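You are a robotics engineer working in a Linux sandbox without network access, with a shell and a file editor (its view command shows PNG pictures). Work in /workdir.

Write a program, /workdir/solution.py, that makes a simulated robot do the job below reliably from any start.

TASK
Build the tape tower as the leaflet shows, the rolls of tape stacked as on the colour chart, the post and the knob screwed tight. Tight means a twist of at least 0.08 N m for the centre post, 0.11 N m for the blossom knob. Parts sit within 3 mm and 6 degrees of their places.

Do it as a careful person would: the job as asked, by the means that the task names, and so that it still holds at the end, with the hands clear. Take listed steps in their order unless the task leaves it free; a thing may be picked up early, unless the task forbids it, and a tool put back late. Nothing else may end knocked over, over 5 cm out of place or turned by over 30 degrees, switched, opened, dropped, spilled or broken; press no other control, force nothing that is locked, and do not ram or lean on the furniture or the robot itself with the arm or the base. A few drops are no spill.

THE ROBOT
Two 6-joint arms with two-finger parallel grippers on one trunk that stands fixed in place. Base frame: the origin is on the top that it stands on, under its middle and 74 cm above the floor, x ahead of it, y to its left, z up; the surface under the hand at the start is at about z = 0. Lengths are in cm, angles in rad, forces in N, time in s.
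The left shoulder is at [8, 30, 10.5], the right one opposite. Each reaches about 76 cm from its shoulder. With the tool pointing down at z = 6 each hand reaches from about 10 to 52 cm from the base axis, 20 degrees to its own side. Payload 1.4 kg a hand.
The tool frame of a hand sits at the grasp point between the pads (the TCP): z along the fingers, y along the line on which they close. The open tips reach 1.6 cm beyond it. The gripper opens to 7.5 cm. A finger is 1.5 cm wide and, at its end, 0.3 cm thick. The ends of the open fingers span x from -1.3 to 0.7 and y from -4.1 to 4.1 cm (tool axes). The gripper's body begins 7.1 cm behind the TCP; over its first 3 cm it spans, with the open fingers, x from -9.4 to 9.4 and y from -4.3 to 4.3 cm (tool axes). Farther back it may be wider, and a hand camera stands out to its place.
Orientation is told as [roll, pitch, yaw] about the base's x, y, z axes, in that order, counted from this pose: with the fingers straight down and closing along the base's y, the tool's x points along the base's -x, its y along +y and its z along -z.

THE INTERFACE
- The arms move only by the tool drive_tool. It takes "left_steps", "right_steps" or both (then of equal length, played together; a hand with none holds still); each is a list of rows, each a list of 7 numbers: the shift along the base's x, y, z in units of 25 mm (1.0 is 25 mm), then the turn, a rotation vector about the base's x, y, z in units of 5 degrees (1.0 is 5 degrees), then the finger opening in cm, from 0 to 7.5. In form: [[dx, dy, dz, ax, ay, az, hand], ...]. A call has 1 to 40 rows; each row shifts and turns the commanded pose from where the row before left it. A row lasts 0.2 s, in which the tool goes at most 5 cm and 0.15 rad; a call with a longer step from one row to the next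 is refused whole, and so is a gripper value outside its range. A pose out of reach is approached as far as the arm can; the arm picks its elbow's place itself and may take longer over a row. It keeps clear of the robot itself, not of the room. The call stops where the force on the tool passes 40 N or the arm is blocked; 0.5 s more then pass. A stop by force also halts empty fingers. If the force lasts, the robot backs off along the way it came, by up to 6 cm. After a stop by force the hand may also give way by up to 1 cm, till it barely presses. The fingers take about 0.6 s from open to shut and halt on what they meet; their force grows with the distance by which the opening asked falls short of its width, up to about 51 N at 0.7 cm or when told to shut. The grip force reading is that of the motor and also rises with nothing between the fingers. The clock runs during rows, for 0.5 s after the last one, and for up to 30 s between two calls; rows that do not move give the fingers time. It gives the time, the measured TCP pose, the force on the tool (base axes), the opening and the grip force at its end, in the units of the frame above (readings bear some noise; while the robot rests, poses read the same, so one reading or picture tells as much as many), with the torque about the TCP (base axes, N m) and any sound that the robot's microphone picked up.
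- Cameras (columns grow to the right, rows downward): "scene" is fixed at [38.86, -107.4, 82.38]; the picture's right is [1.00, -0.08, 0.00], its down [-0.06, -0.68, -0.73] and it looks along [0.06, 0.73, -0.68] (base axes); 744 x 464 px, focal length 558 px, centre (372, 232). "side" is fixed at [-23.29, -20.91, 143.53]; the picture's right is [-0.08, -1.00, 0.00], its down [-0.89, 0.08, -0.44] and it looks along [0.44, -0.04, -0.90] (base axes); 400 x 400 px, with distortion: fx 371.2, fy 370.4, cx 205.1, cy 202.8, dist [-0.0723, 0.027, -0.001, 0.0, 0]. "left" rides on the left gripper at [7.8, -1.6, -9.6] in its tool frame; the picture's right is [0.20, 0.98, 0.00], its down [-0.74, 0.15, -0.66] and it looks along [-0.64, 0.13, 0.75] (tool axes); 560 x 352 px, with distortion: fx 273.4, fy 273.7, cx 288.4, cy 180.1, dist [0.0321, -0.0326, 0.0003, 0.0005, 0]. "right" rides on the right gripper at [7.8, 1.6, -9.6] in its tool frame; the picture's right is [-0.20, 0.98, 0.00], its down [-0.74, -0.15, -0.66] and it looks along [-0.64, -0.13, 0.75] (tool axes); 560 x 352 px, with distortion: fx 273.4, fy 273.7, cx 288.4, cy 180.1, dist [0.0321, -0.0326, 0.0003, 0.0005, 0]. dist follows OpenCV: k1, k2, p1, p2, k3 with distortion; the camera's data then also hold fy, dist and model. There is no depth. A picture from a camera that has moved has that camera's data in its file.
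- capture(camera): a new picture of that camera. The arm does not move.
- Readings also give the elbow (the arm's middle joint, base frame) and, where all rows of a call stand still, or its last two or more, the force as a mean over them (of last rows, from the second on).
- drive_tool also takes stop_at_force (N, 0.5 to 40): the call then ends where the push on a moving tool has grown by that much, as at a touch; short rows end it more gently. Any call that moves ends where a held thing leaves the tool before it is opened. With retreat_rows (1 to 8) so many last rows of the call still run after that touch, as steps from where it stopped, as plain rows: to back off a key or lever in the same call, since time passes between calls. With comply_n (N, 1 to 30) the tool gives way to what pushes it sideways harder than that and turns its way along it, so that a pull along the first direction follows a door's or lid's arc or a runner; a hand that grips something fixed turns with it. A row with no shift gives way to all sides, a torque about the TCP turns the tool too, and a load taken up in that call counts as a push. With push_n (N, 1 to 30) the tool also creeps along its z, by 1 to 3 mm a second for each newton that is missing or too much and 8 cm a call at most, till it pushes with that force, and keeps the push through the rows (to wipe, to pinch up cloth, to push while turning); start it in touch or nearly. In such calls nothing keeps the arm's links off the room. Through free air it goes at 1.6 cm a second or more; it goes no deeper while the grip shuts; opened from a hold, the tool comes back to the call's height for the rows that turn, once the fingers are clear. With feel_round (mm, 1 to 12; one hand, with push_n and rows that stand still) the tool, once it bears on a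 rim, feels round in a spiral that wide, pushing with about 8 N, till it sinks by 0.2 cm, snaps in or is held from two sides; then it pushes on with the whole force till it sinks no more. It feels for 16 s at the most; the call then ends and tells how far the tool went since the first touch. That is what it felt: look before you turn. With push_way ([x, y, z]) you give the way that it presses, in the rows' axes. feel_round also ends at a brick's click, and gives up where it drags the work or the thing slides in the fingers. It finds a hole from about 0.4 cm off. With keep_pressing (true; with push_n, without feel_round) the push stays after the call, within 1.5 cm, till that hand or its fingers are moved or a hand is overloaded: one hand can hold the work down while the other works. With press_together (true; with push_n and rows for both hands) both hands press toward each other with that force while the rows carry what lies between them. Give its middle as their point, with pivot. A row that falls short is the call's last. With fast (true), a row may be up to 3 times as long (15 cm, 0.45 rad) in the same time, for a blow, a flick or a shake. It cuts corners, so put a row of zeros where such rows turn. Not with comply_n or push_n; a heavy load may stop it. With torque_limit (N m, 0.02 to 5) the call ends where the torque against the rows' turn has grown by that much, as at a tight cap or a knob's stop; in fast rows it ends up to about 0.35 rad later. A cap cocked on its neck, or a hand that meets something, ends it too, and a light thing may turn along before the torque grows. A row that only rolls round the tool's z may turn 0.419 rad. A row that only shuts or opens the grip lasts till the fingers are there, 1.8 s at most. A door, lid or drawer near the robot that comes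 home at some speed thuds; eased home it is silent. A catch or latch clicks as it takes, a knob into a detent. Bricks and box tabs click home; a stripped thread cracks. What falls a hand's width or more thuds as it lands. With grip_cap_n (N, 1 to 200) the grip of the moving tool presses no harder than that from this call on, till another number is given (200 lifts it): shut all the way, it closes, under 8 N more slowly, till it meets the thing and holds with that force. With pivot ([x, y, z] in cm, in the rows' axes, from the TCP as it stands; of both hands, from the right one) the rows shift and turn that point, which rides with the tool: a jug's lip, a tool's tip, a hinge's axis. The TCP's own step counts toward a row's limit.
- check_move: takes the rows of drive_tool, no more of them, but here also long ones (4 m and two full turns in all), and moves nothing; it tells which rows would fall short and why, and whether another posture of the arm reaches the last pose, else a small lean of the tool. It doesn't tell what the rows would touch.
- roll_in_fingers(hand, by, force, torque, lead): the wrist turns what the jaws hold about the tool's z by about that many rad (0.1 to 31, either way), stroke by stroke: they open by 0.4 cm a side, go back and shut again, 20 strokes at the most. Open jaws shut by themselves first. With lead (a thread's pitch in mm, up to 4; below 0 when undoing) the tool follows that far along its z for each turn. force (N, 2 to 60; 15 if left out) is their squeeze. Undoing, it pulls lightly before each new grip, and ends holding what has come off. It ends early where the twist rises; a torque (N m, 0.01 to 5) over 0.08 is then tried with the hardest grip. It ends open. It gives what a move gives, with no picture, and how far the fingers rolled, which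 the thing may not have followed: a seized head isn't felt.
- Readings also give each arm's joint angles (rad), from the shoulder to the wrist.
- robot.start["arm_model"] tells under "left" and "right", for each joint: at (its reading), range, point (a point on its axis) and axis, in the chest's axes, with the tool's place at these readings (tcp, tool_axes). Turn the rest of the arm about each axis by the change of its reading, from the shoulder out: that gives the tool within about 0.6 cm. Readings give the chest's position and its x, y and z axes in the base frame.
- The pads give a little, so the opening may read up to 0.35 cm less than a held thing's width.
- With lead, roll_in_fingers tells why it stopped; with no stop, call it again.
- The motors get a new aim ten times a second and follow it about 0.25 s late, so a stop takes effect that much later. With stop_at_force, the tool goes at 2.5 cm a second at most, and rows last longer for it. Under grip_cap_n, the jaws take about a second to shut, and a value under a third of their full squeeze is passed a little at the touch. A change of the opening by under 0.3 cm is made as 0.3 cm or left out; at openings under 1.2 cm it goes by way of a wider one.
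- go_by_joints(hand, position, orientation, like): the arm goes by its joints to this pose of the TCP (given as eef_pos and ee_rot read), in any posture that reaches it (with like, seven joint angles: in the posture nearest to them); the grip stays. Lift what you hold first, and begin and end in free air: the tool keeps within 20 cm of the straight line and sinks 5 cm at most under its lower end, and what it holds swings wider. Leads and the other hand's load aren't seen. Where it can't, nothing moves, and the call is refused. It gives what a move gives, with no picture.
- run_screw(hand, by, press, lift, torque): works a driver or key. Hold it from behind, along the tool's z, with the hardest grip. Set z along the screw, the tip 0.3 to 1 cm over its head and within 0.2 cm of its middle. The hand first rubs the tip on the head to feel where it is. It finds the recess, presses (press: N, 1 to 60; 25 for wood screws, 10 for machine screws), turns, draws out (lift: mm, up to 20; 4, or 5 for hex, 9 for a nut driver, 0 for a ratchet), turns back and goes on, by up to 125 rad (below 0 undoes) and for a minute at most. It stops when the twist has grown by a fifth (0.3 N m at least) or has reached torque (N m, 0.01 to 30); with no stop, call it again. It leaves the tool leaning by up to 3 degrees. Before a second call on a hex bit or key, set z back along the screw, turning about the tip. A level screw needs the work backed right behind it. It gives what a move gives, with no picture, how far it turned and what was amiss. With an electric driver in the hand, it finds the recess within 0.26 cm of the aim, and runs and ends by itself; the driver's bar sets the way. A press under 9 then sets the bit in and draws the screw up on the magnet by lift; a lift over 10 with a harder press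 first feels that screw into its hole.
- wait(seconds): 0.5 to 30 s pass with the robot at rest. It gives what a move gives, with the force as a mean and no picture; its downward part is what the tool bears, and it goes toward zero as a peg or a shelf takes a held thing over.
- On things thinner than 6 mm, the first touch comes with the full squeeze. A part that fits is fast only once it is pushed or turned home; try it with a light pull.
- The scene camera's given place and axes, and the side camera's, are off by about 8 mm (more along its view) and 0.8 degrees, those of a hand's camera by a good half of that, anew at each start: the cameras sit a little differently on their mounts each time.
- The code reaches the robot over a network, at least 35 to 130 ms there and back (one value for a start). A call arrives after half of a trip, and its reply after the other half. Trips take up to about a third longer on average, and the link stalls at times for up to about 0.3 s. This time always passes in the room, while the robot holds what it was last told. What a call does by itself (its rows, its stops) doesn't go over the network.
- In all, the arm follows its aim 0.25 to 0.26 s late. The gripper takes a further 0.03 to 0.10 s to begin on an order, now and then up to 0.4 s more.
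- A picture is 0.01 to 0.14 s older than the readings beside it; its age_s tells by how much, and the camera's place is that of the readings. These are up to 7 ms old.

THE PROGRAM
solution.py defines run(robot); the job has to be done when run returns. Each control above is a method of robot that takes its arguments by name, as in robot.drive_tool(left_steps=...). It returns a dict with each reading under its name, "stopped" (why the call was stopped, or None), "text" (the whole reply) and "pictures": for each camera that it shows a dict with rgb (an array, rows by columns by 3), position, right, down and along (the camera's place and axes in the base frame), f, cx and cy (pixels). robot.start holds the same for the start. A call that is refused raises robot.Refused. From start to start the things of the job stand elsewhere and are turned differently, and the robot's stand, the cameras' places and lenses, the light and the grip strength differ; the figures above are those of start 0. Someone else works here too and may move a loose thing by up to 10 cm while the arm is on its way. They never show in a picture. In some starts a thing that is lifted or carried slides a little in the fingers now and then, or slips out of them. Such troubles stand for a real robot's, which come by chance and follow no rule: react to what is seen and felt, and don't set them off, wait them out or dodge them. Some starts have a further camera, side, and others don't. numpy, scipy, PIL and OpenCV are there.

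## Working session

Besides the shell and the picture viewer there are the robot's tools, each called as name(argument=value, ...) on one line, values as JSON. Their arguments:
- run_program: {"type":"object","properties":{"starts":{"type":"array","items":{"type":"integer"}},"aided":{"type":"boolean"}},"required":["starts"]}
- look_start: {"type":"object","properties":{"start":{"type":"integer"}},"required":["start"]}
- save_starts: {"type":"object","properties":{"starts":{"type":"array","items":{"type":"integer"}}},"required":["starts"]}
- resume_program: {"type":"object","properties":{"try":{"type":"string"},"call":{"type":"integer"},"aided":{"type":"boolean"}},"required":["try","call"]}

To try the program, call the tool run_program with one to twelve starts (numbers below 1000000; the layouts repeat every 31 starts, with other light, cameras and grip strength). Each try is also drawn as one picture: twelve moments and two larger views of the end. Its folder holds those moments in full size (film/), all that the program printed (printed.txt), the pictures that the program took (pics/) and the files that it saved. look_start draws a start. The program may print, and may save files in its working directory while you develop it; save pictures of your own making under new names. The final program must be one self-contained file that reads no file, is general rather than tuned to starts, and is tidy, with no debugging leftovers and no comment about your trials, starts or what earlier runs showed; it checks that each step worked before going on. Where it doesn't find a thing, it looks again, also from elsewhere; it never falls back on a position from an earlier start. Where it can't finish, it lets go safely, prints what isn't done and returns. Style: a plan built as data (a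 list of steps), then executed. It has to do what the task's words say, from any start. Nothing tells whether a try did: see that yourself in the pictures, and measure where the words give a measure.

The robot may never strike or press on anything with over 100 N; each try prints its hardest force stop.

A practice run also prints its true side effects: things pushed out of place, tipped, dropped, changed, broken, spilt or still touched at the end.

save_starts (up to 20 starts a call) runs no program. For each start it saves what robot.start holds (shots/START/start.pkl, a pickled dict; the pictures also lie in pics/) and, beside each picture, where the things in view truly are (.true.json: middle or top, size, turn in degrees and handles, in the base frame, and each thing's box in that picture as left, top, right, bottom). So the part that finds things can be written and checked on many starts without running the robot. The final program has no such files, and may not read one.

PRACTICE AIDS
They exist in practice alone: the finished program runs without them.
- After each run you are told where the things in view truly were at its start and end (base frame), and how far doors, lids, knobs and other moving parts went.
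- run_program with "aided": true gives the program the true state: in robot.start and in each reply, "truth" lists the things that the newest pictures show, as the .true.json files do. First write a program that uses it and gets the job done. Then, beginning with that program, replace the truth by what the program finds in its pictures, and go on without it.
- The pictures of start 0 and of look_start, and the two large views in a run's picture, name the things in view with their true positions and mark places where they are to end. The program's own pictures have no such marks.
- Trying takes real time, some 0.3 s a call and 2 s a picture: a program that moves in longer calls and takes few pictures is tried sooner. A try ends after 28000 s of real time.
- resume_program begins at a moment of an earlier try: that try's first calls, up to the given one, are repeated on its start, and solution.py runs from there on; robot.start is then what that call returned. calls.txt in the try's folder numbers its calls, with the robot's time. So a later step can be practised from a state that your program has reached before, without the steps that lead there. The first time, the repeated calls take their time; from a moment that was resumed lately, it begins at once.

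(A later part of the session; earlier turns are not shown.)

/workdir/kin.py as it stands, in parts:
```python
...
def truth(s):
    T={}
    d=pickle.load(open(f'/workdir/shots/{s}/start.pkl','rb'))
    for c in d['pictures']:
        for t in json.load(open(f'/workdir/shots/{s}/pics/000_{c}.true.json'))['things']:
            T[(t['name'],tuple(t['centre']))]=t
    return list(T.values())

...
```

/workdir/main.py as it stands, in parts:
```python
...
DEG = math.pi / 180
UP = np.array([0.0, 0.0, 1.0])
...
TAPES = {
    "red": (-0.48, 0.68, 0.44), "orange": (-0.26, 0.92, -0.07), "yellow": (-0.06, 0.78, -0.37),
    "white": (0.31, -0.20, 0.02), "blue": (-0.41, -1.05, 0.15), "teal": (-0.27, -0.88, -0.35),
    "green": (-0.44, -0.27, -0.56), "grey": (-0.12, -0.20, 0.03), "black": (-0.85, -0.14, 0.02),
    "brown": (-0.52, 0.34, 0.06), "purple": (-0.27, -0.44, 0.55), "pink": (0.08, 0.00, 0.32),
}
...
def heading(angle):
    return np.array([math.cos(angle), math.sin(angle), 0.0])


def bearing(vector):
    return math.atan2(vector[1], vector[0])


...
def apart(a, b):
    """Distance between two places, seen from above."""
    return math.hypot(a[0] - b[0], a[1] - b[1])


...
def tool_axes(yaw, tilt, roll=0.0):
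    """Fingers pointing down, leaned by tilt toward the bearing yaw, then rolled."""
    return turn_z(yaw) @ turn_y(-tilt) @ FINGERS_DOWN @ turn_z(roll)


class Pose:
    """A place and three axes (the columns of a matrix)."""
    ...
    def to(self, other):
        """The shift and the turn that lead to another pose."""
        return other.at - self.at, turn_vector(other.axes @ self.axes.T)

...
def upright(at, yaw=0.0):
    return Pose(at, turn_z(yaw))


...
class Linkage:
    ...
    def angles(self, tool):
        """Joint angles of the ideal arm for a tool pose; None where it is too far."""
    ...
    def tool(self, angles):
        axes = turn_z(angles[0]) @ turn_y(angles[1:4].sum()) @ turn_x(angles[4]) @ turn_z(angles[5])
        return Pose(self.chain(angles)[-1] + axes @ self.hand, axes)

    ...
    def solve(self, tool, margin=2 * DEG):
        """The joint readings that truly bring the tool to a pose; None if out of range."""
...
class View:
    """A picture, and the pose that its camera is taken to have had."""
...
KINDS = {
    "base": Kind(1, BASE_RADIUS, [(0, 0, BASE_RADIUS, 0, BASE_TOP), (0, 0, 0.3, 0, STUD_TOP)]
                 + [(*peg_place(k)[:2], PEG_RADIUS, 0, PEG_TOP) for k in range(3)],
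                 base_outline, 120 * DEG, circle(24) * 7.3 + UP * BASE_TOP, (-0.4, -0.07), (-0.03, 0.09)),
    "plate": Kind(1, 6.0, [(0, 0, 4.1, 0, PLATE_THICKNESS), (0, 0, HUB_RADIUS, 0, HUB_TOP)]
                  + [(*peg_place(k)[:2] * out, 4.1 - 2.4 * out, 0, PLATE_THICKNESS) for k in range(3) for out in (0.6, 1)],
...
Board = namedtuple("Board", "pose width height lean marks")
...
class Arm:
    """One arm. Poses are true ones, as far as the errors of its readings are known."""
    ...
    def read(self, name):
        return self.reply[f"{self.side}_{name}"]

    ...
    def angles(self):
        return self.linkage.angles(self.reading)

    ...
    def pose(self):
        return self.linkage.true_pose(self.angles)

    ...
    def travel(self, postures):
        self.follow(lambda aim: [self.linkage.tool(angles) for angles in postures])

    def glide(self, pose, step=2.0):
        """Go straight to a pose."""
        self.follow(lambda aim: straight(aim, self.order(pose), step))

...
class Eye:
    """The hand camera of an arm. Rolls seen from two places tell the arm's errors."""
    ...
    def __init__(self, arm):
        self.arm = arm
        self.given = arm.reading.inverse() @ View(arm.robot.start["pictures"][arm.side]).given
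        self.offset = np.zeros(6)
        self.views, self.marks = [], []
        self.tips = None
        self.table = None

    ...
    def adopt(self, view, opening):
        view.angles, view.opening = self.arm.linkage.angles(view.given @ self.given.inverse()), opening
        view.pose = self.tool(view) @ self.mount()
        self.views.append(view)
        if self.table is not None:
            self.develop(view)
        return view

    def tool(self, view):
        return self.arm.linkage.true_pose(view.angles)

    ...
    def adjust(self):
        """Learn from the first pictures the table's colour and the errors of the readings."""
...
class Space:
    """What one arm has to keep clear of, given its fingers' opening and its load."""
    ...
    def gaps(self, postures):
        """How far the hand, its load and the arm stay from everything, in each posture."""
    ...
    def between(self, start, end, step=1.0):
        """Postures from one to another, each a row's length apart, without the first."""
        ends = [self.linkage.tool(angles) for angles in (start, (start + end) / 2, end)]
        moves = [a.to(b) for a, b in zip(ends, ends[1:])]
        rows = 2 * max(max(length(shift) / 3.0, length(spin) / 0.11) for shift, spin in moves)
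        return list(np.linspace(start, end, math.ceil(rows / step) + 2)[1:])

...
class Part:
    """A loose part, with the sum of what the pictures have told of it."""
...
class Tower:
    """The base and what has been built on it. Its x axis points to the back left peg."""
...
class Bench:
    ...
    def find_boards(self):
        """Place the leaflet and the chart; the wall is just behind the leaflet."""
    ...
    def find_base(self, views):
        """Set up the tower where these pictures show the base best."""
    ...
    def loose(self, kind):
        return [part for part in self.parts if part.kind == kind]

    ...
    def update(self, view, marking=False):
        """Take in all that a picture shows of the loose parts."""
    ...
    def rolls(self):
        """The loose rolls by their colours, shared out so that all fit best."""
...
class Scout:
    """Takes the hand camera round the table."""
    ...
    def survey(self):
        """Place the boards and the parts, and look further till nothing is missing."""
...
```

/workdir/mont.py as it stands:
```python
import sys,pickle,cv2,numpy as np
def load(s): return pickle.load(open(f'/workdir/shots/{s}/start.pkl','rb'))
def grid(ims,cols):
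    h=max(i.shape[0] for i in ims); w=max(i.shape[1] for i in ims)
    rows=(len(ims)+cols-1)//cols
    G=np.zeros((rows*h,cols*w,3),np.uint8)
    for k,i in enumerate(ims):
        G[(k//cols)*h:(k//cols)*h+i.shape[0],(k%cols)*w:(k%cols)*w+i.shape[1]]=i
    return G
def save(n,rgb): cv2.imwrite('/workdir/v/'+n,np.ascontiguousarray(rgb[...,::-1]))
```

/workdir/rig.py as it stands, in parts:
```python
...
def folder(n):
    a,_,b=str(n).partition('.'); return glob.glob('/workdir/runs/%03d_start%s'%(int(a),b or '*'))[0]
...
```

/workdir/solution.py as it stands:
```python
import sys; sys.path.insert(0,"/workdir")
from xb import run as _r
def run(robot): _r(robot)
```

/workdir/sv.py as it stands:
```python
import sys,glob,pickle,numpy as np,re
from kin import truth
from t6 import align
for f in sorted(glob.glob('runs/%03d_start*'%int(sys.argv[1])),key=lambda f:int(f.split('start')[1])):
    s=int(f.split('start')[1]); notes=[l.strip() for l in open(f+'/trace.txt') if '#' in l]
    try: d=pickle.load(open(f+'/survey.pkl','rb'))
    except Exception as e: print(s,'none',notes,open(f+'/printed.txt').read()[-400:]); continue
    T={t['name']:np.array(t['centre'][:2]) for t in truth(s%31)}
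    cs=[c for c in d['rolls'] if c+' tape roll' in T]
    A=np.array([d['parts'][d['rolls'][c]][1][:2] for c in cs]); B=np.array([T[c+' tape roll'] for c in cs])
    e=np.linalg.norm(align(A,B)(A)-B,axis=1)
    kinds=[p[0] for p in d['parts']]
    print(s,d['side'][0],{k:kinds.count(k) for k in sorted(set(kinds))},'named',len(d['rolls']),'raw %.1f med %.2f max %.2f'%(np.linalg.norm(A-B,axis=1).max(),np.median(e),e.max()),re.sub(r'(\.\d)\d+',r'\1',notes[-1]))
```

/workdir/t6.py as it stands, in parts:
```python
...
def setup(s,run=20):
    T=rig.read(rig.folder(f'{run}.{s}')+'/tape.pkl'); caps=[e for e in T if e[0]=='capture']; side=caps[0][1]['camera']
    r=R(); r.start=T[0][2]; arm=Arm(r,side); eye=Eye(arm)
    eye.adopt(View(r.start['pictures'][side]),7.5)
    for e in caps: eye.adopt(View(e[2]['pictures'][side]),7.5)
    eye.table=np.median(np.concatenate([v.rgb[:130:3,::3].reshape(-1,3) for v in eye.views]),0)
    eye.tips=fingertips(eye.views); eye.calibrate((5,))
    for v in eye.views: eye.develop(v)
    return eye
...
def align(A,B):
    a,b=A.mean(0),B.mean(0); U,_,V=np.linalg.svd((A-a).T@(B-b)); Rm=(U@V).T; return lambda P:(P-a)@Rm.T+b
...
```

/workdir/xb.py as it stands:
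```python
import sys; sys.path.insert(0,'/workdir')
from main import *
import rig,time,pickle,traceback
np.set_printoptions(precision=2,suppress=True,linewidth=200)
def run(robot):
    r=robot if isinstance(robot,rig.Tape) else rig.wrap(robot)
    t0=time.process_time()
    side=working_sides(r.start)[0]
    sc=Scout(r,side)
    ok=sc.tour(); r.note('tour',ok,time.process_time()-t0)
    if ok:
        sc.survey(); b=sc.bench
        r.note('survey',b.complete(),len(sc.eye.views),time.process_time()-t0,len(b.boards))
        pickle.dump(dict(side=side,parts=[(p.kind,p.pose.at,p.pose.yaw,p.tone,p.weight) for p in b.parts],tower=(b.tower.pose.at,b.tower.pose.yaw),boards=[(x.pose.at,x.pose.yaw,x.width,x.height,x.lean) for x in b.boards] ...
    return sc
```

run_program(starts=[26,27,28,29,30])

```text
start 26: the program ran to its end; ended at 39 s after 23 calls; force stops 0; side effects: none; picture: runs/023_start26/film.png
truly, at the start (base frame, cm): wooden spindle middle [29.3, 8.3, 3.8], turned -142.0 degrees; wooden spindle middle [35.7, 50.7, 3.8], turned -169.0 degrees; wooden spindle middle [25.2, 43.0, 3.8], turned -169.0 degrees; red tape roll middle [13.3, 48.3, 0.8], turned -53.0 degrees; orange tape roll middle [41.7, 10.2, 0.8], turned -87.0 degrees; yellow tape roll middle [28.1, 36.2, 0.8], turned -84.0 degrees; white tape roll middle [43.0, 18.5, 0.8], turned -13.0 degrees; blue tape roll middle [43.7, 30.2, 0.8], turned -65.0 degrees; teal tape roll middle [20.8, 4.5, 0.8], turned -42.0 degrees; green tape roll middle [15.3, -7.1, 0.8], turned -140.0 degrees; grey tape roll middle [43.3, 58.6, 0.8], turned -80.0 degrees; black tape roll middle [37.0, 39.1, 0.8], turned 4.0 degrees; brown tape roll middle [29.6, -7.7, 0.8], turned -143.0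 degrees; purple tape roll middle [16.6, 29.9, 0.8], turned -103.0 degrees; pink tape roll middle [26.6, -16.1, 0.8], turned -24.0 degrees; pink top plate middle [39.9, -2.0, 1.0], turned 84.0 degrees
truly, at the end (base frame, cm): wooden spindle middle [29.3, 8.3, 3.8], turned -142.0 degrees; wooden spindle middle [35.7, 50.7, 3.8], turned -169.0 degrees; wooden spindle middle [25.2, 43.0, 3.8], turned -169.0 degrees; red tape roll middle [13.3, 48.3, 0.8], turned -53.0 degrees; orange tape roll middle [41.7, 10.2, 0.8], turned -87.0 degrees; yellow tape roll middle [28.1, 36.2, 0.8], turned -84.0 degrees; white tape roll middle [43.0, 18.5, 0.8], turned -13.0 degrees; blue tape roll middle [43.7, 30.2, 0.8], turned -65.0 degrees; teal tape roll middle [20.8, 4.5, 0.8], turned -42.0 degrees; green tape roll middle [15.3, -7.1, 0.8], turned -140.0 degrees; grey tape roll middle [43.3, 58.6, 0.8], turned -80.0 degrees; black tape roll middle [37.0, 39.1, 0.8], turned 4.0 degrees; brown tape roll middle [29.6, -7.7, 0.8], turned -143.0 degrees; purple tape roll middle [16.6, 29.9, 0.8], turned -103.0 degrees; pink tape roll middle [26.6, -16.1, 0.8], turned -24.0 degrees; pink top plate middle [39.9, -2.0, 1.0], turned 84.0 degrees

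start 27: the program ran to its end; ended at 57 s after 25 calls; force stops 0; side effects: none; picture: runs/023_start27/film.png
truly, at the start (base frame, cm): wooden spindle middle [61.4, 41.1, 3.8], turned -115.0 degrees; wooden spindle middle [62.1, 33.2, 3.8], turned -3.0 degrees; wooden spindle middle [60.4, 25.1, 3.8], turned 37.0 degrees; red tape roll middle [65.1, 52.9, 0.8], turned -115.0 degrees; orange tape roll middle [35.9, 9.5, 0.8], turned 85.0 degrees; yellow tape roll middle [48.1, 33.8, 0.8], turned -168.0 degrees; white tape roll middle [26.5, 25.7, 0.8], turned 111.0 degrees; blue tape roll middle [20.5, 9.4, 0.8], turned 1.0 degrees; teal tape roll middle [34.9, 46.5, 0.8], turned -85.0 degrees; green tape roll middle [4.9, 9.9, 0.8], turned 156.0 degrees; grey tape roll middle [38.4, 39.0, 0.8], turned -146.0 degrees; black tape roll middle [71.5, 34.8, 0.8], turned 94.0 degrees; brown tape roll middle [18.8, -8.9, 0.8], turned -19.0 degrees; purple tape roll middle [74.3, 43.7, 0.8], turned 36.0 degrees; pink tape roll middle [51.5, 13.3, 0.8], turned -134.0 degrees; pink top plate middle [31.4, -12.3, 1.0], turned 151.0 degrees
truly, at the end (base frame, cm): wooden spindle middle [61.4, 41.1, 3.8], turned -115.0 degrees; wooden spindle middle [62.1, 33.2, 3.8], turned -3.0 degrees; wooden spindle middle [60.4, 25.1, 3.8], turned 37.0 degrees; red tape roll middle [65.1, 52.9, 0.8], turned -115.0 degrees; orange tape roll middle [35.9, 9.5, 0.8], turned 85.0 degrees; yellow tape roll middle [48.1, 33.8, 0.8], turned -168.0 degrees; white tape roll middle [26.5, 25.7, 0.8], turned 111.0 degrees; blue tape roll middle [20.5, 9.4, 0.8], turned 1.0 degrees; teal tape roll middle [34.9, 46.5, 0.8], turned -85.0 degrees; green tape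 roll middle [4.9, 9.9, 0.8], turned 156.0 degrees; grey tape roll middle [38.4, 39.0, 0.8], turned -146.0 degrees; black tape roll middle [71.5, 34.8, 0.8], turned 94.0 degrees; brown tape roll middle [18.8, -8.9, 0.8], turned -19.0 degrees; purple tape roll middle [74.3, 43.7, 0.8], turned 36.0 degrees; pink tape roll middle [51.5, 13.3, 0.8], turned -134.0 degrees; pink top plate middle [31.4, -12.3, 1.0], turned 151.0 degrees

start 28: the program ran to its end; ended at 39 s after 23 calls; force stops 0; side effects: none; picture: runs/023_start28/film.png
truly, at the start (base frame, cm): wooden spindle middle [34.7, -9.5, 3.8], turned 50.0 degrees; wooden spindle middle [34.8, -0.5, 3.8], turned 55.0 degrees; wooden spindle middle [5.9, -15.3, 3.8], turned 41.0 degrees; red tape roll middle [54.0, -30.1, 0.8], turned 165.0 degrees; orange tape roll middle [43.8, -1.9, 0.8], turned -61.0 degrees; yellow tape roll middle [26.5, -3.0, 0.8], turned 118.0 degrees; white tape roll middle [42.8, -38.7, 0.8], turned 153.0 degrees; blue tape roll middle [75.7, -39.0, 0.8], turned 124.0 degrees; teal tape roll middle [20.6, -8.7, 0.8], turned 97.0 degrees; green tape roll middle [53.0, -42.6, 0.8], turned 144.0 degrees; grey tape roll middle [28.3, -15.5, 0.8], turned -145.0 degrees; black tape roll middle [12.0, -18.7, 0.8], turned -3.0 degrees; brown tape roll middle [60.1, -48.0, 0.8], turned -22.0 degrees; purple tape roll middle [34.6, -40.2, 0.8], turned 46.0 degrees; pink tape roll middle [22.4, -27.5, 0.8], turned 96.0 degrees; pink top plate middle [66.9, -27.3, 1.0], turned 135.0 degrees
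truly, at the end (base frame, cm): wooden spindle middle [34.7, -9.5, 3.8], turned 50.0 degrees; wooden spindle middle [34.8, -0.5, 3.8], turned 55.0 degrees; wooden spindle middle [5.9, -15.3, 3.8], turned 41.0 degrees; red tape roll middle [54.0, -30.1, 0.8], turned 165.0 degrees; orange tape roll middle [43.8, -1.9, 0.8], turned -61.0 degrees; yellow tape roll middle [26.5, -3.0, 0.8], turned 118.0 degrees; white tape roll middle [42.8, -38.7, 0.8], turned 153.0 degrees; blue tape roll middle [75.7, -39.0, 0.8], turned 124.0 degrees; teal tape roll middle [20.6, -8.7, 0.8], turned 97.0 degrees; green tape roll middle [53.0, -42.6, 0.8], turned 144.0 degrees; grey tape roll middle [28.3, -15.5, 0.8], turned -145.0 degrees; black tape roll middle [12.0, -18.7, 0.8], turned -3.0 degrees; brown tape roll middle [60.1, -48.0, 0.8], turned -22.0 degrees; purple tape roll middle [34.6, -40.2, 0.8], turned 46.0 degrees; pink tape roll middle [22.4, -27.5, 0.8], turned 96.0 degrees; pink top plate middle [66.9, -27.3, 1.0], turned 135.0 degrees

start 29: the program ran to its end; ended at 56 s after 25 calls; force stops 0; side effects: none; picture: runs/023_start29/film.png
truly, at the start (base frame, cm): wooden spindle middle [38.0, -38.0, 3.8], turned 71.0 degrees; wooden spindle middle [47.9, -6.2, 3.8], turned -4.0 degrees; wooden spindle middle [22.7, 3.8, 3.8], turned 66.0 degrees; red tape roll middle [10.0, 0.8, 0.8], turned 164.0 degrees; orange tape roll middle [48.2, -32.4, 0.8], turned 137.0 degrees; yellow tape roll middle [27.9, 14.7, 0.8], turned 62.0 degrees; white tape roll middle [62.3, -33.3, 0.8], turned -130.0 degrees; blue tape roll middle [39.4, -53.5, 0.8], turned 91.0 degrees; teal tape roll middle [22.5, -11.4, 0.8], turned -162.0 degrees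; green tape roll middle [52.6, -15.6, 0.8], turned -15.0 degrees; grey tape roll middle [34.1, 9.7, 0.8], turned -132.0 degrees; black tape roll middle [33.5, -1.8, 0.8], turned 162.0 degrees; brown tape roll middle [47.1, -58.4, 0.8], turned -134.0 degrees; purple tape roll middle [43.4, -41.9, 0.8], turned 103.0 degrees; pink tape roll middle [53.2, -43.6, 0.8], turned 147.0 degrees; pink top plate middle [75.6, -40.9, 1.0], turned 135.0 degrees
truly, at the end (base frame, cm): wooden spindle middle [38.0, -38.0, 3.8], turned 71.0 degrees; wooden spindle middle [47.9, -6.2, 3.8], turned -4.0 degrees; wooden spindle middle [22.7, 3.8, 3.8], turned 66.0 degrees; red tape roll middle [10.0, 0.8, 0.8], turned 164.0 degrees; orange tape roll middle [48.2, -32.4, 0.8], turned 137.0 degrees; yellow tape roll middle [27.9, 14.7, 0.8], turned 62.0 degrees; white tape roll middle [62.3, -33.3, 0.8], turned -130.0 degrees; blue tape roll middle [39.4, -53.5, 0.8], turned 91.0 degrees; teal tape roll middle [22.5, -11.4, 0.8], turned -162.0 degrees; green tape roll middle [52.6, -15.6, 0.8], turned -15.0 degrees; grey tape roll middle [34.1, 9.7, 0.8], turned -132.0 degrees; black tape roll middle [33.5, -1.8, 0.8], turned 162.0 degrees; brown tape roll middle [47.1, -58.4, 0.8], turned -134.0 degrees; purple tape roll middle [43.4, -41.9, 0.8], turned 103.0 degrees; pink tape roll middle [53.2, -43.6, 0.8], turned 147.0 degrees; pink top plate middle [75.6, -40.9, 1.0], turned 135.0 degrees

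start 30: the program ran to its end; ended at 39 s after 23 calls; force stops 0; side effects: none; picture: runs/023_start30/film.png
truly, at the start (base frame, cm): wooden spindle middle [35.3, -8.0, 3.8], turned 100.0 degrees; wooden spindle middle [15.0, -3.5, 3.8], turned -74.0 degrees; orange tape roll middle [72.1, -46.4, 0.8], turned -15.0 degrees; yellow tape roll middle [23.1, -12.8, 0.8], turned 13.0 degrees; white tape roll middle [43.4, -5.9, 0.8], turned 147.0 degrees; blue tape roll middle [53.4, -38.4, 0.8], turned -9.0 degrees; teal tape roll middle [11.5, -18.1, 0.8], turned -3.0 degrees; green tape roll middle [29.8, -37.4, 0.8], turned -81.0 degrees; grey tape roll middle [30.1, 1.7, 0.8], turned -121.0 degrees; black tape roll middle [33.6, 7.7, 0.8], turned 164.0 degrees; brown tape roll middle [47.1, -43.7, 0.8], turned 108.0 degrees; purple tape roll middle [58.1, -20.7, 0.8], turned -109.0 degrees; pink tape roll middle [50.2, -9.8, 0.8], turned -149.0 degrees; pink top plate middle [63.0, -31.9, 1.0], turned 117.0 degrees; centre post middle [54.3, -24.8, 4.9], turned -65.0 degrees; blossom knob middle [24.7, 5.2, 1.0], turned -76.0 degrees
truly, at the end (base frame, cm): wooden spindle middle [35.3, -8.0, 3.8], turned 100.0 degrees; wooden spindle middle [15.0, -3.5, 3.8], turned -74.0 degrees; wooden spindle middle [21.3, -20.2, 3.8], turned 30.0 degrees; red tape roll middle [27.5, -29.5, 0.8], turned -170.0 degrees; orange tape roll middle [72.1, -46.4, 0.8], turned -15.0 degrees; yellow tape roll middle [23.1, -12.8, 0.8], turned 13.0 degrees; white tape roll middle [43.4, -5.9, 0.8], turned 147.0 degrees; blue tape roll middle [53.4, -38.4, 0.8], turned -9.0 degrees; teal tape roll middle [11.5, -18.1, 0.8], turned -3.0 degrees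; green tape roll middle [29.8, -37.4, 0.8], turned -81.0 degrees; grey tape roll middle [30.1, 1.7, 0.8], turned -121.0 degrees; black tape roll middle [33.6, 7.7, 0.8], turned 164.0 degrees; brown tape roll middle [47.1, -43.7, 0.8], turned 108.0 degrees; purple tape roll middle [58.1, -20.7, 0.8], turned -109.0 degrees; pink tape roll middle [50.2, -9.8, 0.8], turned -149.0 degrees; pink top plate middle [63.0, -31.9, 1.0], turned 117.0 degrees
```

```bash
cd /workdir && export OMP_NUM_THREADS=1 OPENBLAS_NUM_THREADS=1; python3 sv.py 22; python3 sv.py 23
cat > t13.py <<'E'
# offline survey of run 020 tapes (no peering) -> /workdir/sv/N.pkl ; copy the live ones
from main import *
import rig,pickle,shutil,glob,os,sys
os.makedirs('sv',exist_ok=True)
for f in glob.glob('runs/02[123]_start*'): shutil.copy(f+'/survey.pkl','sv/%s.pkl'%f.split('start')[1])
class R: pass
from kin import truth
from t6 import align
for s in map(int,sys.argv[1:]):
    T=rig.read(rig.folder(f'20.{s}')+'/tape.pkl'); caps=[e for e in T if e[0]=='capture']; side=caps[0][1]['camera']
    r=R(); r.start=T[0][2]; sc=Scout(r,side); eye=sc.eye; b=sc.bench
    eye.adopt(View(r.start['pictures'][side]),7.5)
    for e in caps: eye.adopt(View(e[2]['pictures'][side]),7.5)
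    eye.adjust(); b.find_base(eye.views); b.find_boards()
    for v in eye.views: b.update(v,True)
    Tr={t['name']:np.array(t['centre'][:2]) for t in truth(s)}; R_=b.rolls()
    cs=[c for c in R_ if c+' tape roll' in Tr]; f=align(np.array([Tr[c+' tape roll'] for c in cs]),np.array([R_[c].pose.at[:2] for c in cs]))
    miss=[c for c in TAPES if c not in R_]
    for c in miss: b.parts.append(Part('roll',upright(np.r_[f(Tr[c+' tape roll']),0]),np.array(TAPES[c]),1))
    print(s,[(k,len(b.loose(k))) for k in KINDS if k!='base' and len(b.loose(k))!=KINDS[k].count],miss)
    for t in truth(s):
        k='spindle' if 'spindle' in t['name'] else 'plate' if 'plate' in t['name'] else None
        at=np.r_[f(np.array(t['centre'][:2])),0]
        if k and all(apart(p.pose.at,at)>3 for p in b.loose(k)): b.parts.append(Part(k,upright(at,t['yaw']*DEG),None,1))
    pickle.dump(dict(side=side,parts=[(p.kind,p.pose.at,p.pose.yaw,p.tone,p.weight) for p in b.parts],tower=(b.tower.pose.at,b.tower.pose.yaw),boards=[(x.pose.at,x.pose.yaw,x.width,x.height,x.lean) for x in b.boards],stands=b.stands,errors=sc.arm.linkage.errors,offset=sc.eye.offset,rolls={c:b.parts.index(p) for c,p in b.rolls().items()}),open(f'sv/{s}.pkl','wb'))
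E
(python3 t13.py 0 1 2 3 4 5 & python3 t13.py 6 7 8 9 10 11; wait)
```

```text
14 r {'knob': 1, 'plate': 1, 'post': 1, 'roll': 12, 'spindle': 3} named 12 raw 1.0 med 0.18 max 0.35 # survey True 13 21.6 3
15 r {'knob': 1, 'plate': 1, 'post': 1, 'roll': 12, 'spindle': 3} named 12 raw 0.9 med 0.14 max 0.29 # survey True 12 18.6 3
16 r {'knob': 1, 'plate': 1, 'post': 1, 'roll': 12, 'spindle': 3} named 12 raw 0.6 med 0.11 max 0.18 # survey True 14 21.7 3
17 l {'knob': 1, 'plate': 1, 'post': 1, 'roll': 12, 'spindle': 3} named 12 raw 1.6 med 0.09 max 0.17 # survey True 12 20.7 3
18 l {'knob': 1, 'plate': 1, 'post': 1, 'roll': 12, 'spindle': 3} named 12 raw 1.5 med 0.09 max 0.24 # survey True 16 22.8 3
19 r {'knob': 1, 'plate': 1, 'post': 1, 'roll': 12, 'spindle': 3} named 12 raw 1.2 med 0.07 max 0.27 # survey True 12 19.6 3
20 r {'knob': 1, 'plate': 1, 'post': 1, 'roll': 12, 'spindle': 3} named 12 raw 1.4 med 0.19 max 0.33 # survey True 13 19.7 3
21 l {'knob': 1, 'plate': 1, 'post': 1, 'roll': 12, 'spindle': 3} named 12 raw 1.6 med 0.12 max 0.19 # survey True 12 20.4 3
22 r {'knob': 1, 'plate': 1, 'post': 1, 'roll': 12, 'spindle': 3} named 12 raw 0.8 med 0.21 max 0.36 # survey True 13 20.7 3
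23 l {'knob': 1, 'plate': 1, 'post': 1, 'roll': 12, 'spindle': 3} named 12 raw 1.1 med 0.20 max 0.37 # survey True 12 19.2 3
24 l {'knob': 1, 'plate': 1, 'post': 1, 'roll': 12, 'spindle': 3} named 12 raw 1.3 med 0.12 max 0.25 # survey True 13 20.0 3
25 r {'knob': 1, 'plate': 1, 'post': 1, 'roll': 13, 'spindle': 3} named 12 raw 0.9 med 0.16 max 0.42 # survey True 12 19.1 3
26 l {'knob': 1, 'plate': 1, 'post': 1, 'roll': 12, 'spindle': 3} named 12 raw 2.0 med 0.19 max 0.32 # survey True 12 15.3 3
27 l {'knob': 1, 'plate': 1, 'post': 1, 'roll': 12, 'spindle': 3} named 12 raw 0.4 med 0.15 max 0.22 # survey True 13 14.9 3
28 r {'knob': 1, 'plate': 1, 'post': 1, 'roll': 12, 'spindle': 3} named 12 raw 1.5 med 0.19 max 0.78 # survey True 12 13.6 3
29 r {'knob': 1, 'plate': 1, 'post': 1, 'roll': 12, 'spindle': 3} named 12 raw 3.2 med 0.64 max 0.91 # survey True 13 15.6 3
30 r {'knob': 1, 'plate': 1, 'post': 1, 'roll': 12, 'spindle': 3} named 12 raw 1.0 med 0.16 max 0.58 # survey True 12 15.5 3
0 [('roll', 13)] ['green']
1 [] []
2 [] ['pink']
3 [] []
4 [('roll', 13)] ['yellow', 'purple']
5 [('spindle', 2)] []
6 [] []
7 [] ['blue']
8 [] []
9 [('spindle', 2)] []
10 [('spindle', 2)] []
11 [] ['brown']
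```

```bash
cd /workdir && cat xq.py; echo ----; cat xt.py; echo ----; cat xu.py
```

```text
from xp import *
def rest(x,b):
    arm=x.arm; K=arm.linkage
    def sync(): arm.aim=arm.reading
    def jmove(p):
        sync(); q0=arm.angles; q1=K.solve(p); n=int(max(np.abs(q1-q0).max()/0.07,length(p.at-arm.pose.at)/2.5))+1
        arm.drive([K.tool(q0+(q1-q0)*k/n) for k in range(1,n+1)]); x.err(p)
    x.go(arm.pose.shifted(UP*6),2); jmove(x.P([38,-24,16],15))
    base=x.see(base_outline,b,freedom(1,0,0,.2))
    pegs=[base.place(peg_place(k))*[1,1,0] for k in range(3)]
    def fetch(outline,at,h,tilt,w,force,dyaw=0,yaw=0,free=freedom(1)):
        at=np.r_[at,0]; arm.opening=7.5
        jmove(x.P(at-6*heading(bearing(at-K.foot)),max(tilt-5,0)).shifted(UP*14)); 
        p=x.see(outline,upright(at,yaw),free)
        arm.opening=w; g=x.P(p.at+UP*h,tilt,0,dyaw); back=-g.axes[:,2]
        jmove(g.shifted(back*4+UP*1)); p=x.see(outline,p,free)
        g=x.P(p.at+UP*h,tilt,0,dyaw); x.go(g,1,rest=2); arm.grip(0,grip_cap_n=force); hold=arm.pose.inverse()@p
        x.go(g.shifted(UP*3),1.5); x.go(g.shifted(UP*(11 if h>3 else 12)-3*heading(bearing(at-K.foot))),2)
        q=x.see(outline,arm.pose@hold,freedom(.3,.2,.05,free[5]/4)); x.note('hold',hold.at,(arm.pose.inverse()@q).at,turn_vector(q.axes@(arm.pose@hold).axes.T)/DEG)
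        return arm.pose.inverse()@q
    def over(hold,at,dyaw=0):
        # tool pose with the part upright at 'at', tool azimuth radial
        t=upright(at)@hold.inverse(); cur=bearing(-t.axes[:,0]); return upright(at,bearing(at-K.foot)+dyaw*DEG-cur)@hold.inverse()
    def creep(hold,at,z0,z1,step=0.2,dyaw=0):
        z=z0; lows=[]
        while True:
            now=(arm.pose@hold).at[2]; z=max(min(z,now)-step,now-0.3)
            a,b=arm.reading.to(arm.order(over(hold,at*[1,1,0]+UP*z,dyaw))); arm.drive([arm.aim.turned(b).shifted(a)])
            p=arm.pose@hold; x.note('at',p.at-at*[1,1,0],round(p.lean/DEG,1),'lag',arm.reading.at-arm.aim.at); lows.append(p.at[2])
            if len(lows)>3 and lows[-4]-lows[-1]<0.15 or lows[-1]<z1-0.3: return lows[-1]<z1+0.4
    x.creep=creep
    x.fetch,x.over,x.jmove,x.pegs,x.base,x.sync=fetch,over,jmove,pegs,base,sync
    for at,k,tilt in (([54.3,-24.6],2,20),([58.1,-12.3],0,30),([39.5,-4.2],1,15)):
        hold=fetch(spindle_outline,at,5.3,tilt,5.5,15 if k==2 else 25)
        jmove(over(hold,pegs[k]+UP*10)); x.go(over(hold,pegs[k]+UP*4.2),1.5,rest=2)
        v=x.eye.look(); bb=x.see(base_outline,base,freedom(.5,.2,.01,.02),view=v,reaches=(6,4,2.5,2)); q=x.see(spindle_outline,arm.pose@hold,freedom(.2,.1,.03),view=v,reaches=(4,2.5,2))
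        hold=arm.pose.inverse()@q; peg=bb.place(peg_place(k)); x.note('peg',peg)
        for attempt in range(4):
            ok=creep(hold,peg,4.2 if attempt==0 else 3.9,2.0)
            if ok: break
            v=x.eye.look(); bb=fit([v],base,base_outline,freedom(.2,.1,.01,.02),reaches=(4,2.5,2)).pose; peg=bb.place(peg_place(k))
            now=arm.pose@hold; q=x.see(spindle_outline,Pose(np.r_[now.at[:2],peg[2]+PEG_TOP],now.axes),freedom(.3,0,.03),view=v,reaches=(6,4,2.5,2)); x.note('off',q.at-peg)
            hold=x.eye.tool(v).inverse()@q; arm.drive([arm.aim.shifted(UP*1.6)])
        arm.drive([arm.aim.shifted(UP*.7)]); x.eye.look()
        arm.grip(3.6); sync(); x.go(arm.pose.shifted(UP*6.5-2*heading(bearing(peg-K.foot))),1.5); x.eye.look()
    import xr; xr.rest(x)
----
from xp import *
def rest(x):
    arm=x.arm; K=arm.linkage; b=x.bb
    arm.drive([arm.aim.shifted(UP*.5)]); arm.grip(4.5); x.go(arm.pose.shifted(UP*5),1.5)
    x.jmove(x.P([20,-16,16],5)); v=x.eye.look(); x.jmove(x.P([10,-11,13],3)); v=x.eye.look(); g=first_guesses(v,'knob')[0]
    hold=x.fetch(knob_outline,g.at[:2],2.1,8,5.5,20,yaw=g.yaw,free=freedom(1,0,0,.3))
    x.jmove(x.over(hold,np.array([25,-18,13.5]))); x.jmove(x.over(hold,b.at+UP*13)); x.go(x.over(hold,b.at+UP*12.5),1,rest=2)
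    v=x.eye.look(); pl=x.see(plate_outline,upright(b.at+UP*8.7,b.yaw),freedom(.2,.1,.005,0.02),view=v,reaches=(4,2.5,2)); q=x.see(knob_outline,arm.pose@hold,freedom(.2,.1,.03,.1),view=v,reaches=(6,4,2.5,2)); x.note('hold',hold.at,(arm.pose.inverse()@q).at)
    hold=arm.pose.inverse()@q
    x.creep(hold,pl.at,12.5,10.7,.2); x.eye.look()
    arm.drive([arm.aim.shifted(UP*.4)])
    c=np.r_[pl.at[:2],(arm.pose@hold).at[2]]
    def at(a): return x.over(hold,c,-a)
    def stroke(a,b,**k):
        n=int(abs(b-a)/7)+1; arm.drive([arm.order(at(r)) for r in np.linspace(a,b,n+1)[1:]],**k); x.err(at(b))
    def meas():
        v=x.eye.look(); p=fit([v],pl,plate_outline,freedom(.3,.1,.005,0.1),reaches=(10,6,4,2.5,2)); k=fit([v],upright(p.pose.at+UP*2.2,knob_yaw(v,p.pose.at+UP*2.2)),knob_outline,freedom(.05,.3,.01,.3),reaches=(8,6,4,2.5,2))
        x.note('plate',p.pose.at,round(p.pose.yaw/DEG,1),round(p.share,2),'knob',k.pose.at-p.pose.at,round(k.pose.yaw/DEG%72,1),round(k.share,2))
    x.stroke,x.meas=stroke,meas
    stroke(0,95)
    for k in range(5):
        arm.grip(4.6); meas(); x.sync(); stroke(95,-95); meas(); arm.grip(0,grip_cap_n=12)
        for r in (-95,0): stroke(r,r+95)
    import xu; xu.rest(x)
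----
from xp import *
def rest(x):
    arm=x.arm
    for f in (12,12,12,12,12):
        arm.grip(4.6); x.meas(); x.sync(); x.stroke(95,-95); x.meas(); arm.grip(0,grip_cap_n=f)
        for r in (-95,-47,0,47): x.stroke(r,r+47)
    arm.grip(4.6); x.meas(); x.sync(); x.stroke(95,-95); x.meas()
    for k in range(5):
        arm.grip(0,grip_cap_n=22); y0=arm.pose.yaw
        x.stroke(-95,95,torque_limit=0.15); x.note('turned',wrapped(y0-arm.pose.yaw)/DEG%360); a=wrapped(y0-arm.pose.yaw)/DEG%360-95
        arm.grip(4.6); x.meas(); x.sync(); x.stroke(a,-95); x.meas()
```

```bash
cd /workdir && export OMP_NUM_THREADS=1 OPENBLAS_NUM_THREADS=1; cat > lay.py <<'E'
from main import *
import pickle
from mont import load
np.set_printoptions(precision=2,suppress=True,linewidth=200)
class R: pass
def scene(s):
    d=pickle.load(open(f'/workdir/sv/{s}.pkl','rb')); r=R(); r.start=load(s); sc=Scout(r,d['side']); b=sc.bench
    sc.arm.linkage.errors,sc.eye.offset=d['errors'],d['offset']
    b.parts=[Part(k,upright(at,yaw),tone,w) for k,at,yaw,tone,w in d['parts']]
    b.tower=Tower(upright(*d['tower'])); b.boards=[Board(upright(at,yaw),w,h,l,None) for at,yaw,w,h,l in d['boards']]; b.stands=d['stands']
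    return sc
E
cat > t14.py <<'E'
from lay import *
sc=scene(13); K=sc.arm.linkage; K.errors*=0
print(K.shoulder,K.links,K.hand,K.limits.T/DEG)
sp=Space(sc.eye,[],[],opening=0)
for z in (0.7,1.5,4,7):
  for roll in (60,90,115,-90,-115):
    out=[]
    for tilt in range(35,90,5):
        ax=tool_axes(0,tilt*DEG,roll*DEG); best=None
        for r in np.arange(82,55,-.25):
            tip=K.foot+[r,0,z]; p=Pose(tip-ax@[0,0,1.45],ax); q=K.solve(p)
            if q is not None: best=(r,sp.gaps([q])[0]); break
        out.append('%d:%.1f(%.1f)'%(tilt,*best) if best and best[1]>0 else '')
    print(z,roll,*out)
E
python3 t14.py; python3 - <<'E'
from lay import *
for s in range(31):
    sc=scene(s); b=sc.bench
    print(s,'base %.0f'%apart(b.tower.pose.at,sc.foot),*['%s %.0f'%(k,apart(p.pose.at,sc.foot)) for k in('post','knob') for p in b.loose(k)],end=' | ')
E
```

```text
(1.9994499243541954, np.float64(10.5)) [26.40172911004126, 25.221796129538436, 7.396682906008006] [ 4.4   0.   16.63] [[-148.    -88.    -11.77  -74.24  -88.   -118.  ]
 [ 173.    118.    161.23  101.76   88.    118.  ]]
0.7 60 35:64.5(0.3) 40:66.8(0.3) 45:68.8(0.3) 50:70.8(0.2) 55:72.5(0.2) 60:74.0(0.2) 65:75.5(0.2)    
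0.7 90 35:66.8(0.4) 40:68.8(0.4) 45:70.5(0.4) 50:72.2(0.4) 55:74.0(0.4) 60:75.2(0.4) 65:76.2(0.3)    
0.7 115 35:68.5(0.3) 40:70.5(0.3) 45:72.2(0.2) 50:73.8(0.2)       
0.7 -90 35:66.8(0.4) 40:68.8(0.4) 45:70.5(0.4) 50:72.2(0.4) 55:74.0(0.4) 60:75.2(0.4) 65:76.2(0.3)    
0.7 -115 35:68.5(0.3) 40:70.2(0.3) 45:72.2(0.2) 50:73.8(0.2)       
1.5 60 35:64.5(1.1) 40:66.5(1.1) 45:68.8(1.1) 50:70.5(1.0) 55:72.5(1.0) 60:74.0(1.0) 65:75.2(1.0) 70:76.5(0.8)   
1.5 90 35:66.5(1.2) 40:68.5(1.2) 45:70.5(1.2) 50:72.2(1.2) 55:73.8(1.2) 60:75.2(1.2) 65:76.2(1.1) 70:77.2(0.3)   
1.5 115 35:68.2(1.1) 40:70.2(1.1) 45:72.0(1.0) 50:73.8(1.0) 55:75.0(0.1)      
1.5 -90 35:66.5(1.2) 40:68.5(1.2) 45:70.5(1.2) 50:72.2(1.2) 55:73.8(1.2) 60:75.2(1.2) 65:76.2(1.1) 70:77.2(0.3)   
1.5 -115 35:68.2(1.1) 40:70.2(1.1) 45:72.0(1.0) 50:73.8(1.0) 55:75.0(0.1)      
4 60 35:63.8(3.6) 40:66.0(3.6) 45:68.0(3.6) 50:70.0(3.5) 55:72.0(3.5) 60:73.5(3.5) 65:75.0(3.5) 70:76.2(3.3) 75:77.2(2.2) 80:78.0(1.2) 85:78.5(0.2)
4 90 35:65.8(3.7) 40:68.0(3.7) 45:70.0(3.7) 50:71.8(3.7) 55:73.5(3.7) 60:75.0(3.7) 65:76.2(3.6) 70:77.2(2.8) 75:78.0(2.0) 80:78.2(1.2) 85:78.5(0.4)
4 115 35:67.8(3.6) 40:69.8(3.6) 45:71.5(3.5) 50:73.2(3.5) 55:74.8(2.6) 60:76.0(1.6) 65:77.0(0.7)    
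4 -90 35:65.8(3.7) 40:68.0(3.7) 45:70.0(3.7) 50:71.8(3.7) 55:73.5(3.7) 60:75.0(3.7) 65:76.2(3.6) 70:77.2(2.8) 75:78.0(2.0) 80:78.2(1.2) 85:78.5(0.4)
4 -115 35:67.8(3.6) 40:69.8(3.6) 45:71.5(3.5) 50:73.2(3.5) 55:74.8(2.6) 60:76.0(1.6) 65:77.0(0.7)    
7 60 35:62.5(6.6) 40:65.0(6.6) 45:67.2(6.6) 50:69.2(6.5) 55:71.2(6.5) 60:73.0(6.5) 65:74.8(6.5) 70:76.0(6.3) 75:77.0(5.2) 80:78.0(4.2) 85:78.5(3.2)
7 90 35:64.8(6.7) 40:67.0(6.7) 45:69.2(6.7) 50:71.2(6.7) 55:73.0(6.7) 60:74.5(6.7) 65:75.8(6.6) 70:77.0(5.8) 75:77.8(5.0) 80:78.2(4.2) 85:78.8(3.4)
7 115 35:66.8(6.6) 40:69.0(6.6) 45:71.0(6.5) 50:72.8(6.5) 55:74.2(5.6) 60:75.8(4.6) 65:76.8(3.7) 70:77.8(2.7) 75:78.2(1.8) 80:78.8(1.0) 85:78.8(0.1)
7 -90 35:64.8(6.7) 40:67.0(6.7) 45:69.2(6.7) 50:71.2(6.7) 55:73.0(6.7) 60:74.5(6.7) 65:75.8(6.6) 70:77.0(5.8) 75:77.8(5.0) 80:78.2(4.2) 85:78.8(3.4)
7 -115 35:66.8(6.6) 40:69.0(6.6) 45:71.0(6.5) 50:72.8(6.5) 55:74.2(5.6) 60:75.8(4.6) 65:76.8(3.7) 70:77.8(2.7) 75:78.2(1.8) 80:78.8(1.0) 85:78.8(0.1)
0 base 36 post 46 knob 47 | 1 base 36 post 53 knob 47 | 2 base 35 post 41 knob 48 | 3 base 33 post 46 knob 57 | 4 base 36 post 51 knob 64 | 5 base 23 post 40 knob 44 | 6 base 24 post 37 knob 31 | 7 base 32 post 45 knob 52 | 8 base 32 post 36 knob 62 | 9 base 34 post 39 knob 48 | 10 base 36 post 47 knob 44 | 11 base 35 post 49 knob 39 | 12 base 31 post 45 knob 21 | 13 base 36 post 42 knob 23 | 14 base 37 post 44 knob 29 | 15 base 29 post 40 knob 36 | 16 base 25 post 32 knob 38 | 17 base 21 post 31 knob 43 | 18 base 35 post 32 knob 49 | 19 base 28 post 45 knob 38 | 20 base 36 post 55 knob 44 | 21 base 24 post 32 knob 42 | 22 base 36 post 53 knob 42 | 23 base 33 post 33 knob 60 | 24 base 31 post 40 knob 21 | 25 base 36 post 50 knob 46 | 26 base 26 post 36 knob 43 | 27 base 37 post 34 knob 48 | 28 base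 36 post 55 knob 46 | 29 base 34 post 49 knob 26 | 30 base 36 post 48 knob 40 | 
```

```bash
cd /workdir && cat > xc.py <<'E'
import sys; sys.path.insert(0,'/workdir')
from main import *
import rig,pickle
def run(robot):
    side='right'; arm=Arm(robot,side); K=arm.linkage; rng=np.random.default_rng(0)
    home=Pose(K.foot+30*heading(0)+UP*16,tool_axes(0,10*DEG))
    arm.glide(Pose([*arm.pose.at[:2],16],tool_axes(bearing(arm.pose.at-K.foot),8*DEG)))
    sp=Space(Eye(arm),[],[]); arm.travel(sp.between(arm.angles,K.solve(home)))
    q0=K.angles(arm.aim); out=[]
    while len(out)<220:
        az=rng.uniform(-50,30)*DEG; r=rng.uniform(8,21); z=rng.choice([2,2,5,10,15]); spin=rng.uniform(-120,120)*DEG; tilt=rng.uniform(-35,35)*DEG
        p=Pose(K.foot+r*heading(az)+UP*z,tool_axes(az+spin,tilt)); q=K.solve(p)
        if q is None: continue
        qs=np.linspace(q0,q,41); qs=q0+(q-q0)*(1-(1-np.linspace(0,1,31))**1.6)[:,None]
        P=[K.tool(a) for a in qs]; rows=[[*(s/2.5),*(w/(5*DEG)),7.5] for s,w in (a.to(b) for a,b in zip(P,P[1:]))]
        try: t=robot.check_move(right_steps=np.array(rows).tolist())['text']
        except robot.Refused as e: t='REFUSED '+str(e)
        out.append((qs,t))
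    pickle.dump(out,open('cm.pkl','wb'))
E
echo 'import sys; sys.path.insert(0,"/workdir")
from xc import run as _r
def run(robot): _r(robot)' > solution.py
```

```text
(no output)
```

run_program(starts=[13])

```text
start 13: the program ran to its end; ended at 20 s after 222 calls; force stops 0; side effects: none; picture: runs/024_start13/film.png
truly, at the start (base frame, cm): wooden spindle middle [54.6, -25.4, 3.8], turned -140.0 degrees; wooden spindle middle [58.5, -13.0, 3.8], turned -71.0 degrees; wooden spindle middle [39.9, -4.8, 3.8], turned 70.0 degrees; red tape roll middle [28.0, -15.5, 0.8], turned -92.0 degrees; orange tape roll middle [52.0, -37.2, 0.8], turned 137.0 degrees; yellow tape roll middle [25.5, -30.1, 0.8], turned -87.0 degrees; white tape roll middle [53.2, -8.3, 0.8], turned 108.0 degrees; blue tape roll middle [33.1, -43.6, 0.8], turned 55.0 degrees; teal tape roll middle [36.6, -9.9, 0.8], turned -119.0 degrees; green tape roll middle [73.3, -47.5, 0.8], turned -39.0 degrees; grey tape roll middle [18.5, -11.0, 0.8], turned 84.0 degrees; black tape roll middle [29.6, 8.4, 0.8], turned -7.0 degrees; brown tape roll middle [47.4, -52.5, 0.8], turned 86.0 degrees; purple tape roll middle [17.3, -21.6, 0.8], turned 38.0 degrees; pink tape roll middle [55.9, -47.7, 0.8], turned 153.0 degrees; pink top plate middle [65.9, -30.4, 1.0], turned 133.0 degrees
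truly, at the end (base frame, cm): wooden spindle middle [54.6, -25.4, 3.8], turned -140.0 degrees; wooden spindle middle [58.5, -13.0, 3.8], turned -71.0 degrees; wooden spindle middle [39.9, -4.8, 3.8], turned 70.0 degrees; red tape roll middle [28.0, -15.5, 0.8], turned -92.0 degrees; orange tape roll middle [52.0, -37.2, 0.8], turned 137.0 degrees; yellow tape roll middle [25.5, -30.1, 0.8], turned -87.0 degrees; white tape roll middle [53.2, -8.3, 0.8], turned 108.0 degrees; blue tape roll middle [33.1, -43.6, 0.8], turned 55.0 degrees; teal tape roll middle [36.6, -9.9, 0.8], turned -119.0 degrees; green tape roll middle [73.3, -47.5, 0.8], turned -39.0 degrees; grey tape roll middle [18.5, -11.0, 0.8], turned 84.0 degrees; black tape roll middle [29.6, 8.4, 0.8], turned -7.0 degrees; brown tape roll middle [47.4, -52.5, 0.8], turned 86.0 degrees; purple tape roll middle [17.3, -21.6, 0.8], turned 38.0 degrees; pink tape roll middle [55.9, -47.7, 0.8], turned 153.0 degrees; pink top plate middle [65.9, -30.4, 1.0], turned 133.0 degrees
```

```bash
cd /workdir && python3 - <<'E'
import pickle,re,collections
o=pickle.load(open('runs/024_start13/cm.pkl','rb'))
c=collections.Counter(re.sub(r'-?[\d.]+','#',t)[:260] for q,t in o)
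for k,v in c.most_common(8): print(v,k.replace('\n',' | '))
for q,t in o[:3]: print(t[:600])
E
```

```text
158 every row is in reach
7 right hand would fall short: row #, # (row #: the arm would meet the robot's body; short by # cm and # rad; no clear posture reaches the last pose from here; it does with the tool turned by [#, #, #] rad about the base axes)
5 right hand would fall short: row #, #, #, #, #, #, #, #, #, # (row #: the arm would meet the robot's body; short by # cm and # rad; no clear posture reaches the last pose from here; it does with the tool turned by [#, #, #] rad about the base axes)
5 right hand would fall short: row #, #, #, #, #, #, #, #, #, # (row #: the arm would meet the robot's body; short by # cm and # rad; no clear posture reaches the last pose from here)
5 right hand would fall short: row #, #, #, #, #, # (row #: the arm would meet the robot's body; short by # cm and # rad; no clear posture reaches the last pose from here; it does with the tool turned by [#, #, #] rad about the base axes)
4 right hand would fall short: row # (row #: the arm would meet the robot's body; short by # cm and # rad; no clear posture reaches the last pose from here; it does with the tool turned by [#, #, #] rad about the base axes)
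4 right hand would fall short: row #, #, #, #, #, #, #, #, # (row #: the arm would meet the robot's body; short by # cm and # rad; no clear posture reaches the last pose from here; it does with the tool turned by [#, #, #] rad about the base axes)
3 right hand would fall short: row #, #, #, #, #, #, #, # (row #: the arm would meet the robot's body; short by # cm and # rad; no clear posture reaches the last pose from here; it does with the tool turned by [#, #, #] rad about the base axes)
every row is in reach
every row is in reach
right hand would fall short: row 21, 22, 23, 24, 25, 26, 27, 28 (row 21: the arm would meet the robot's body; short by 0.6 cm and 0.035 rad; no clear posture reaches the last pose from here; it does with the tool turned by [-0.401, 0.332, 0.017] rad about the base axes)
```

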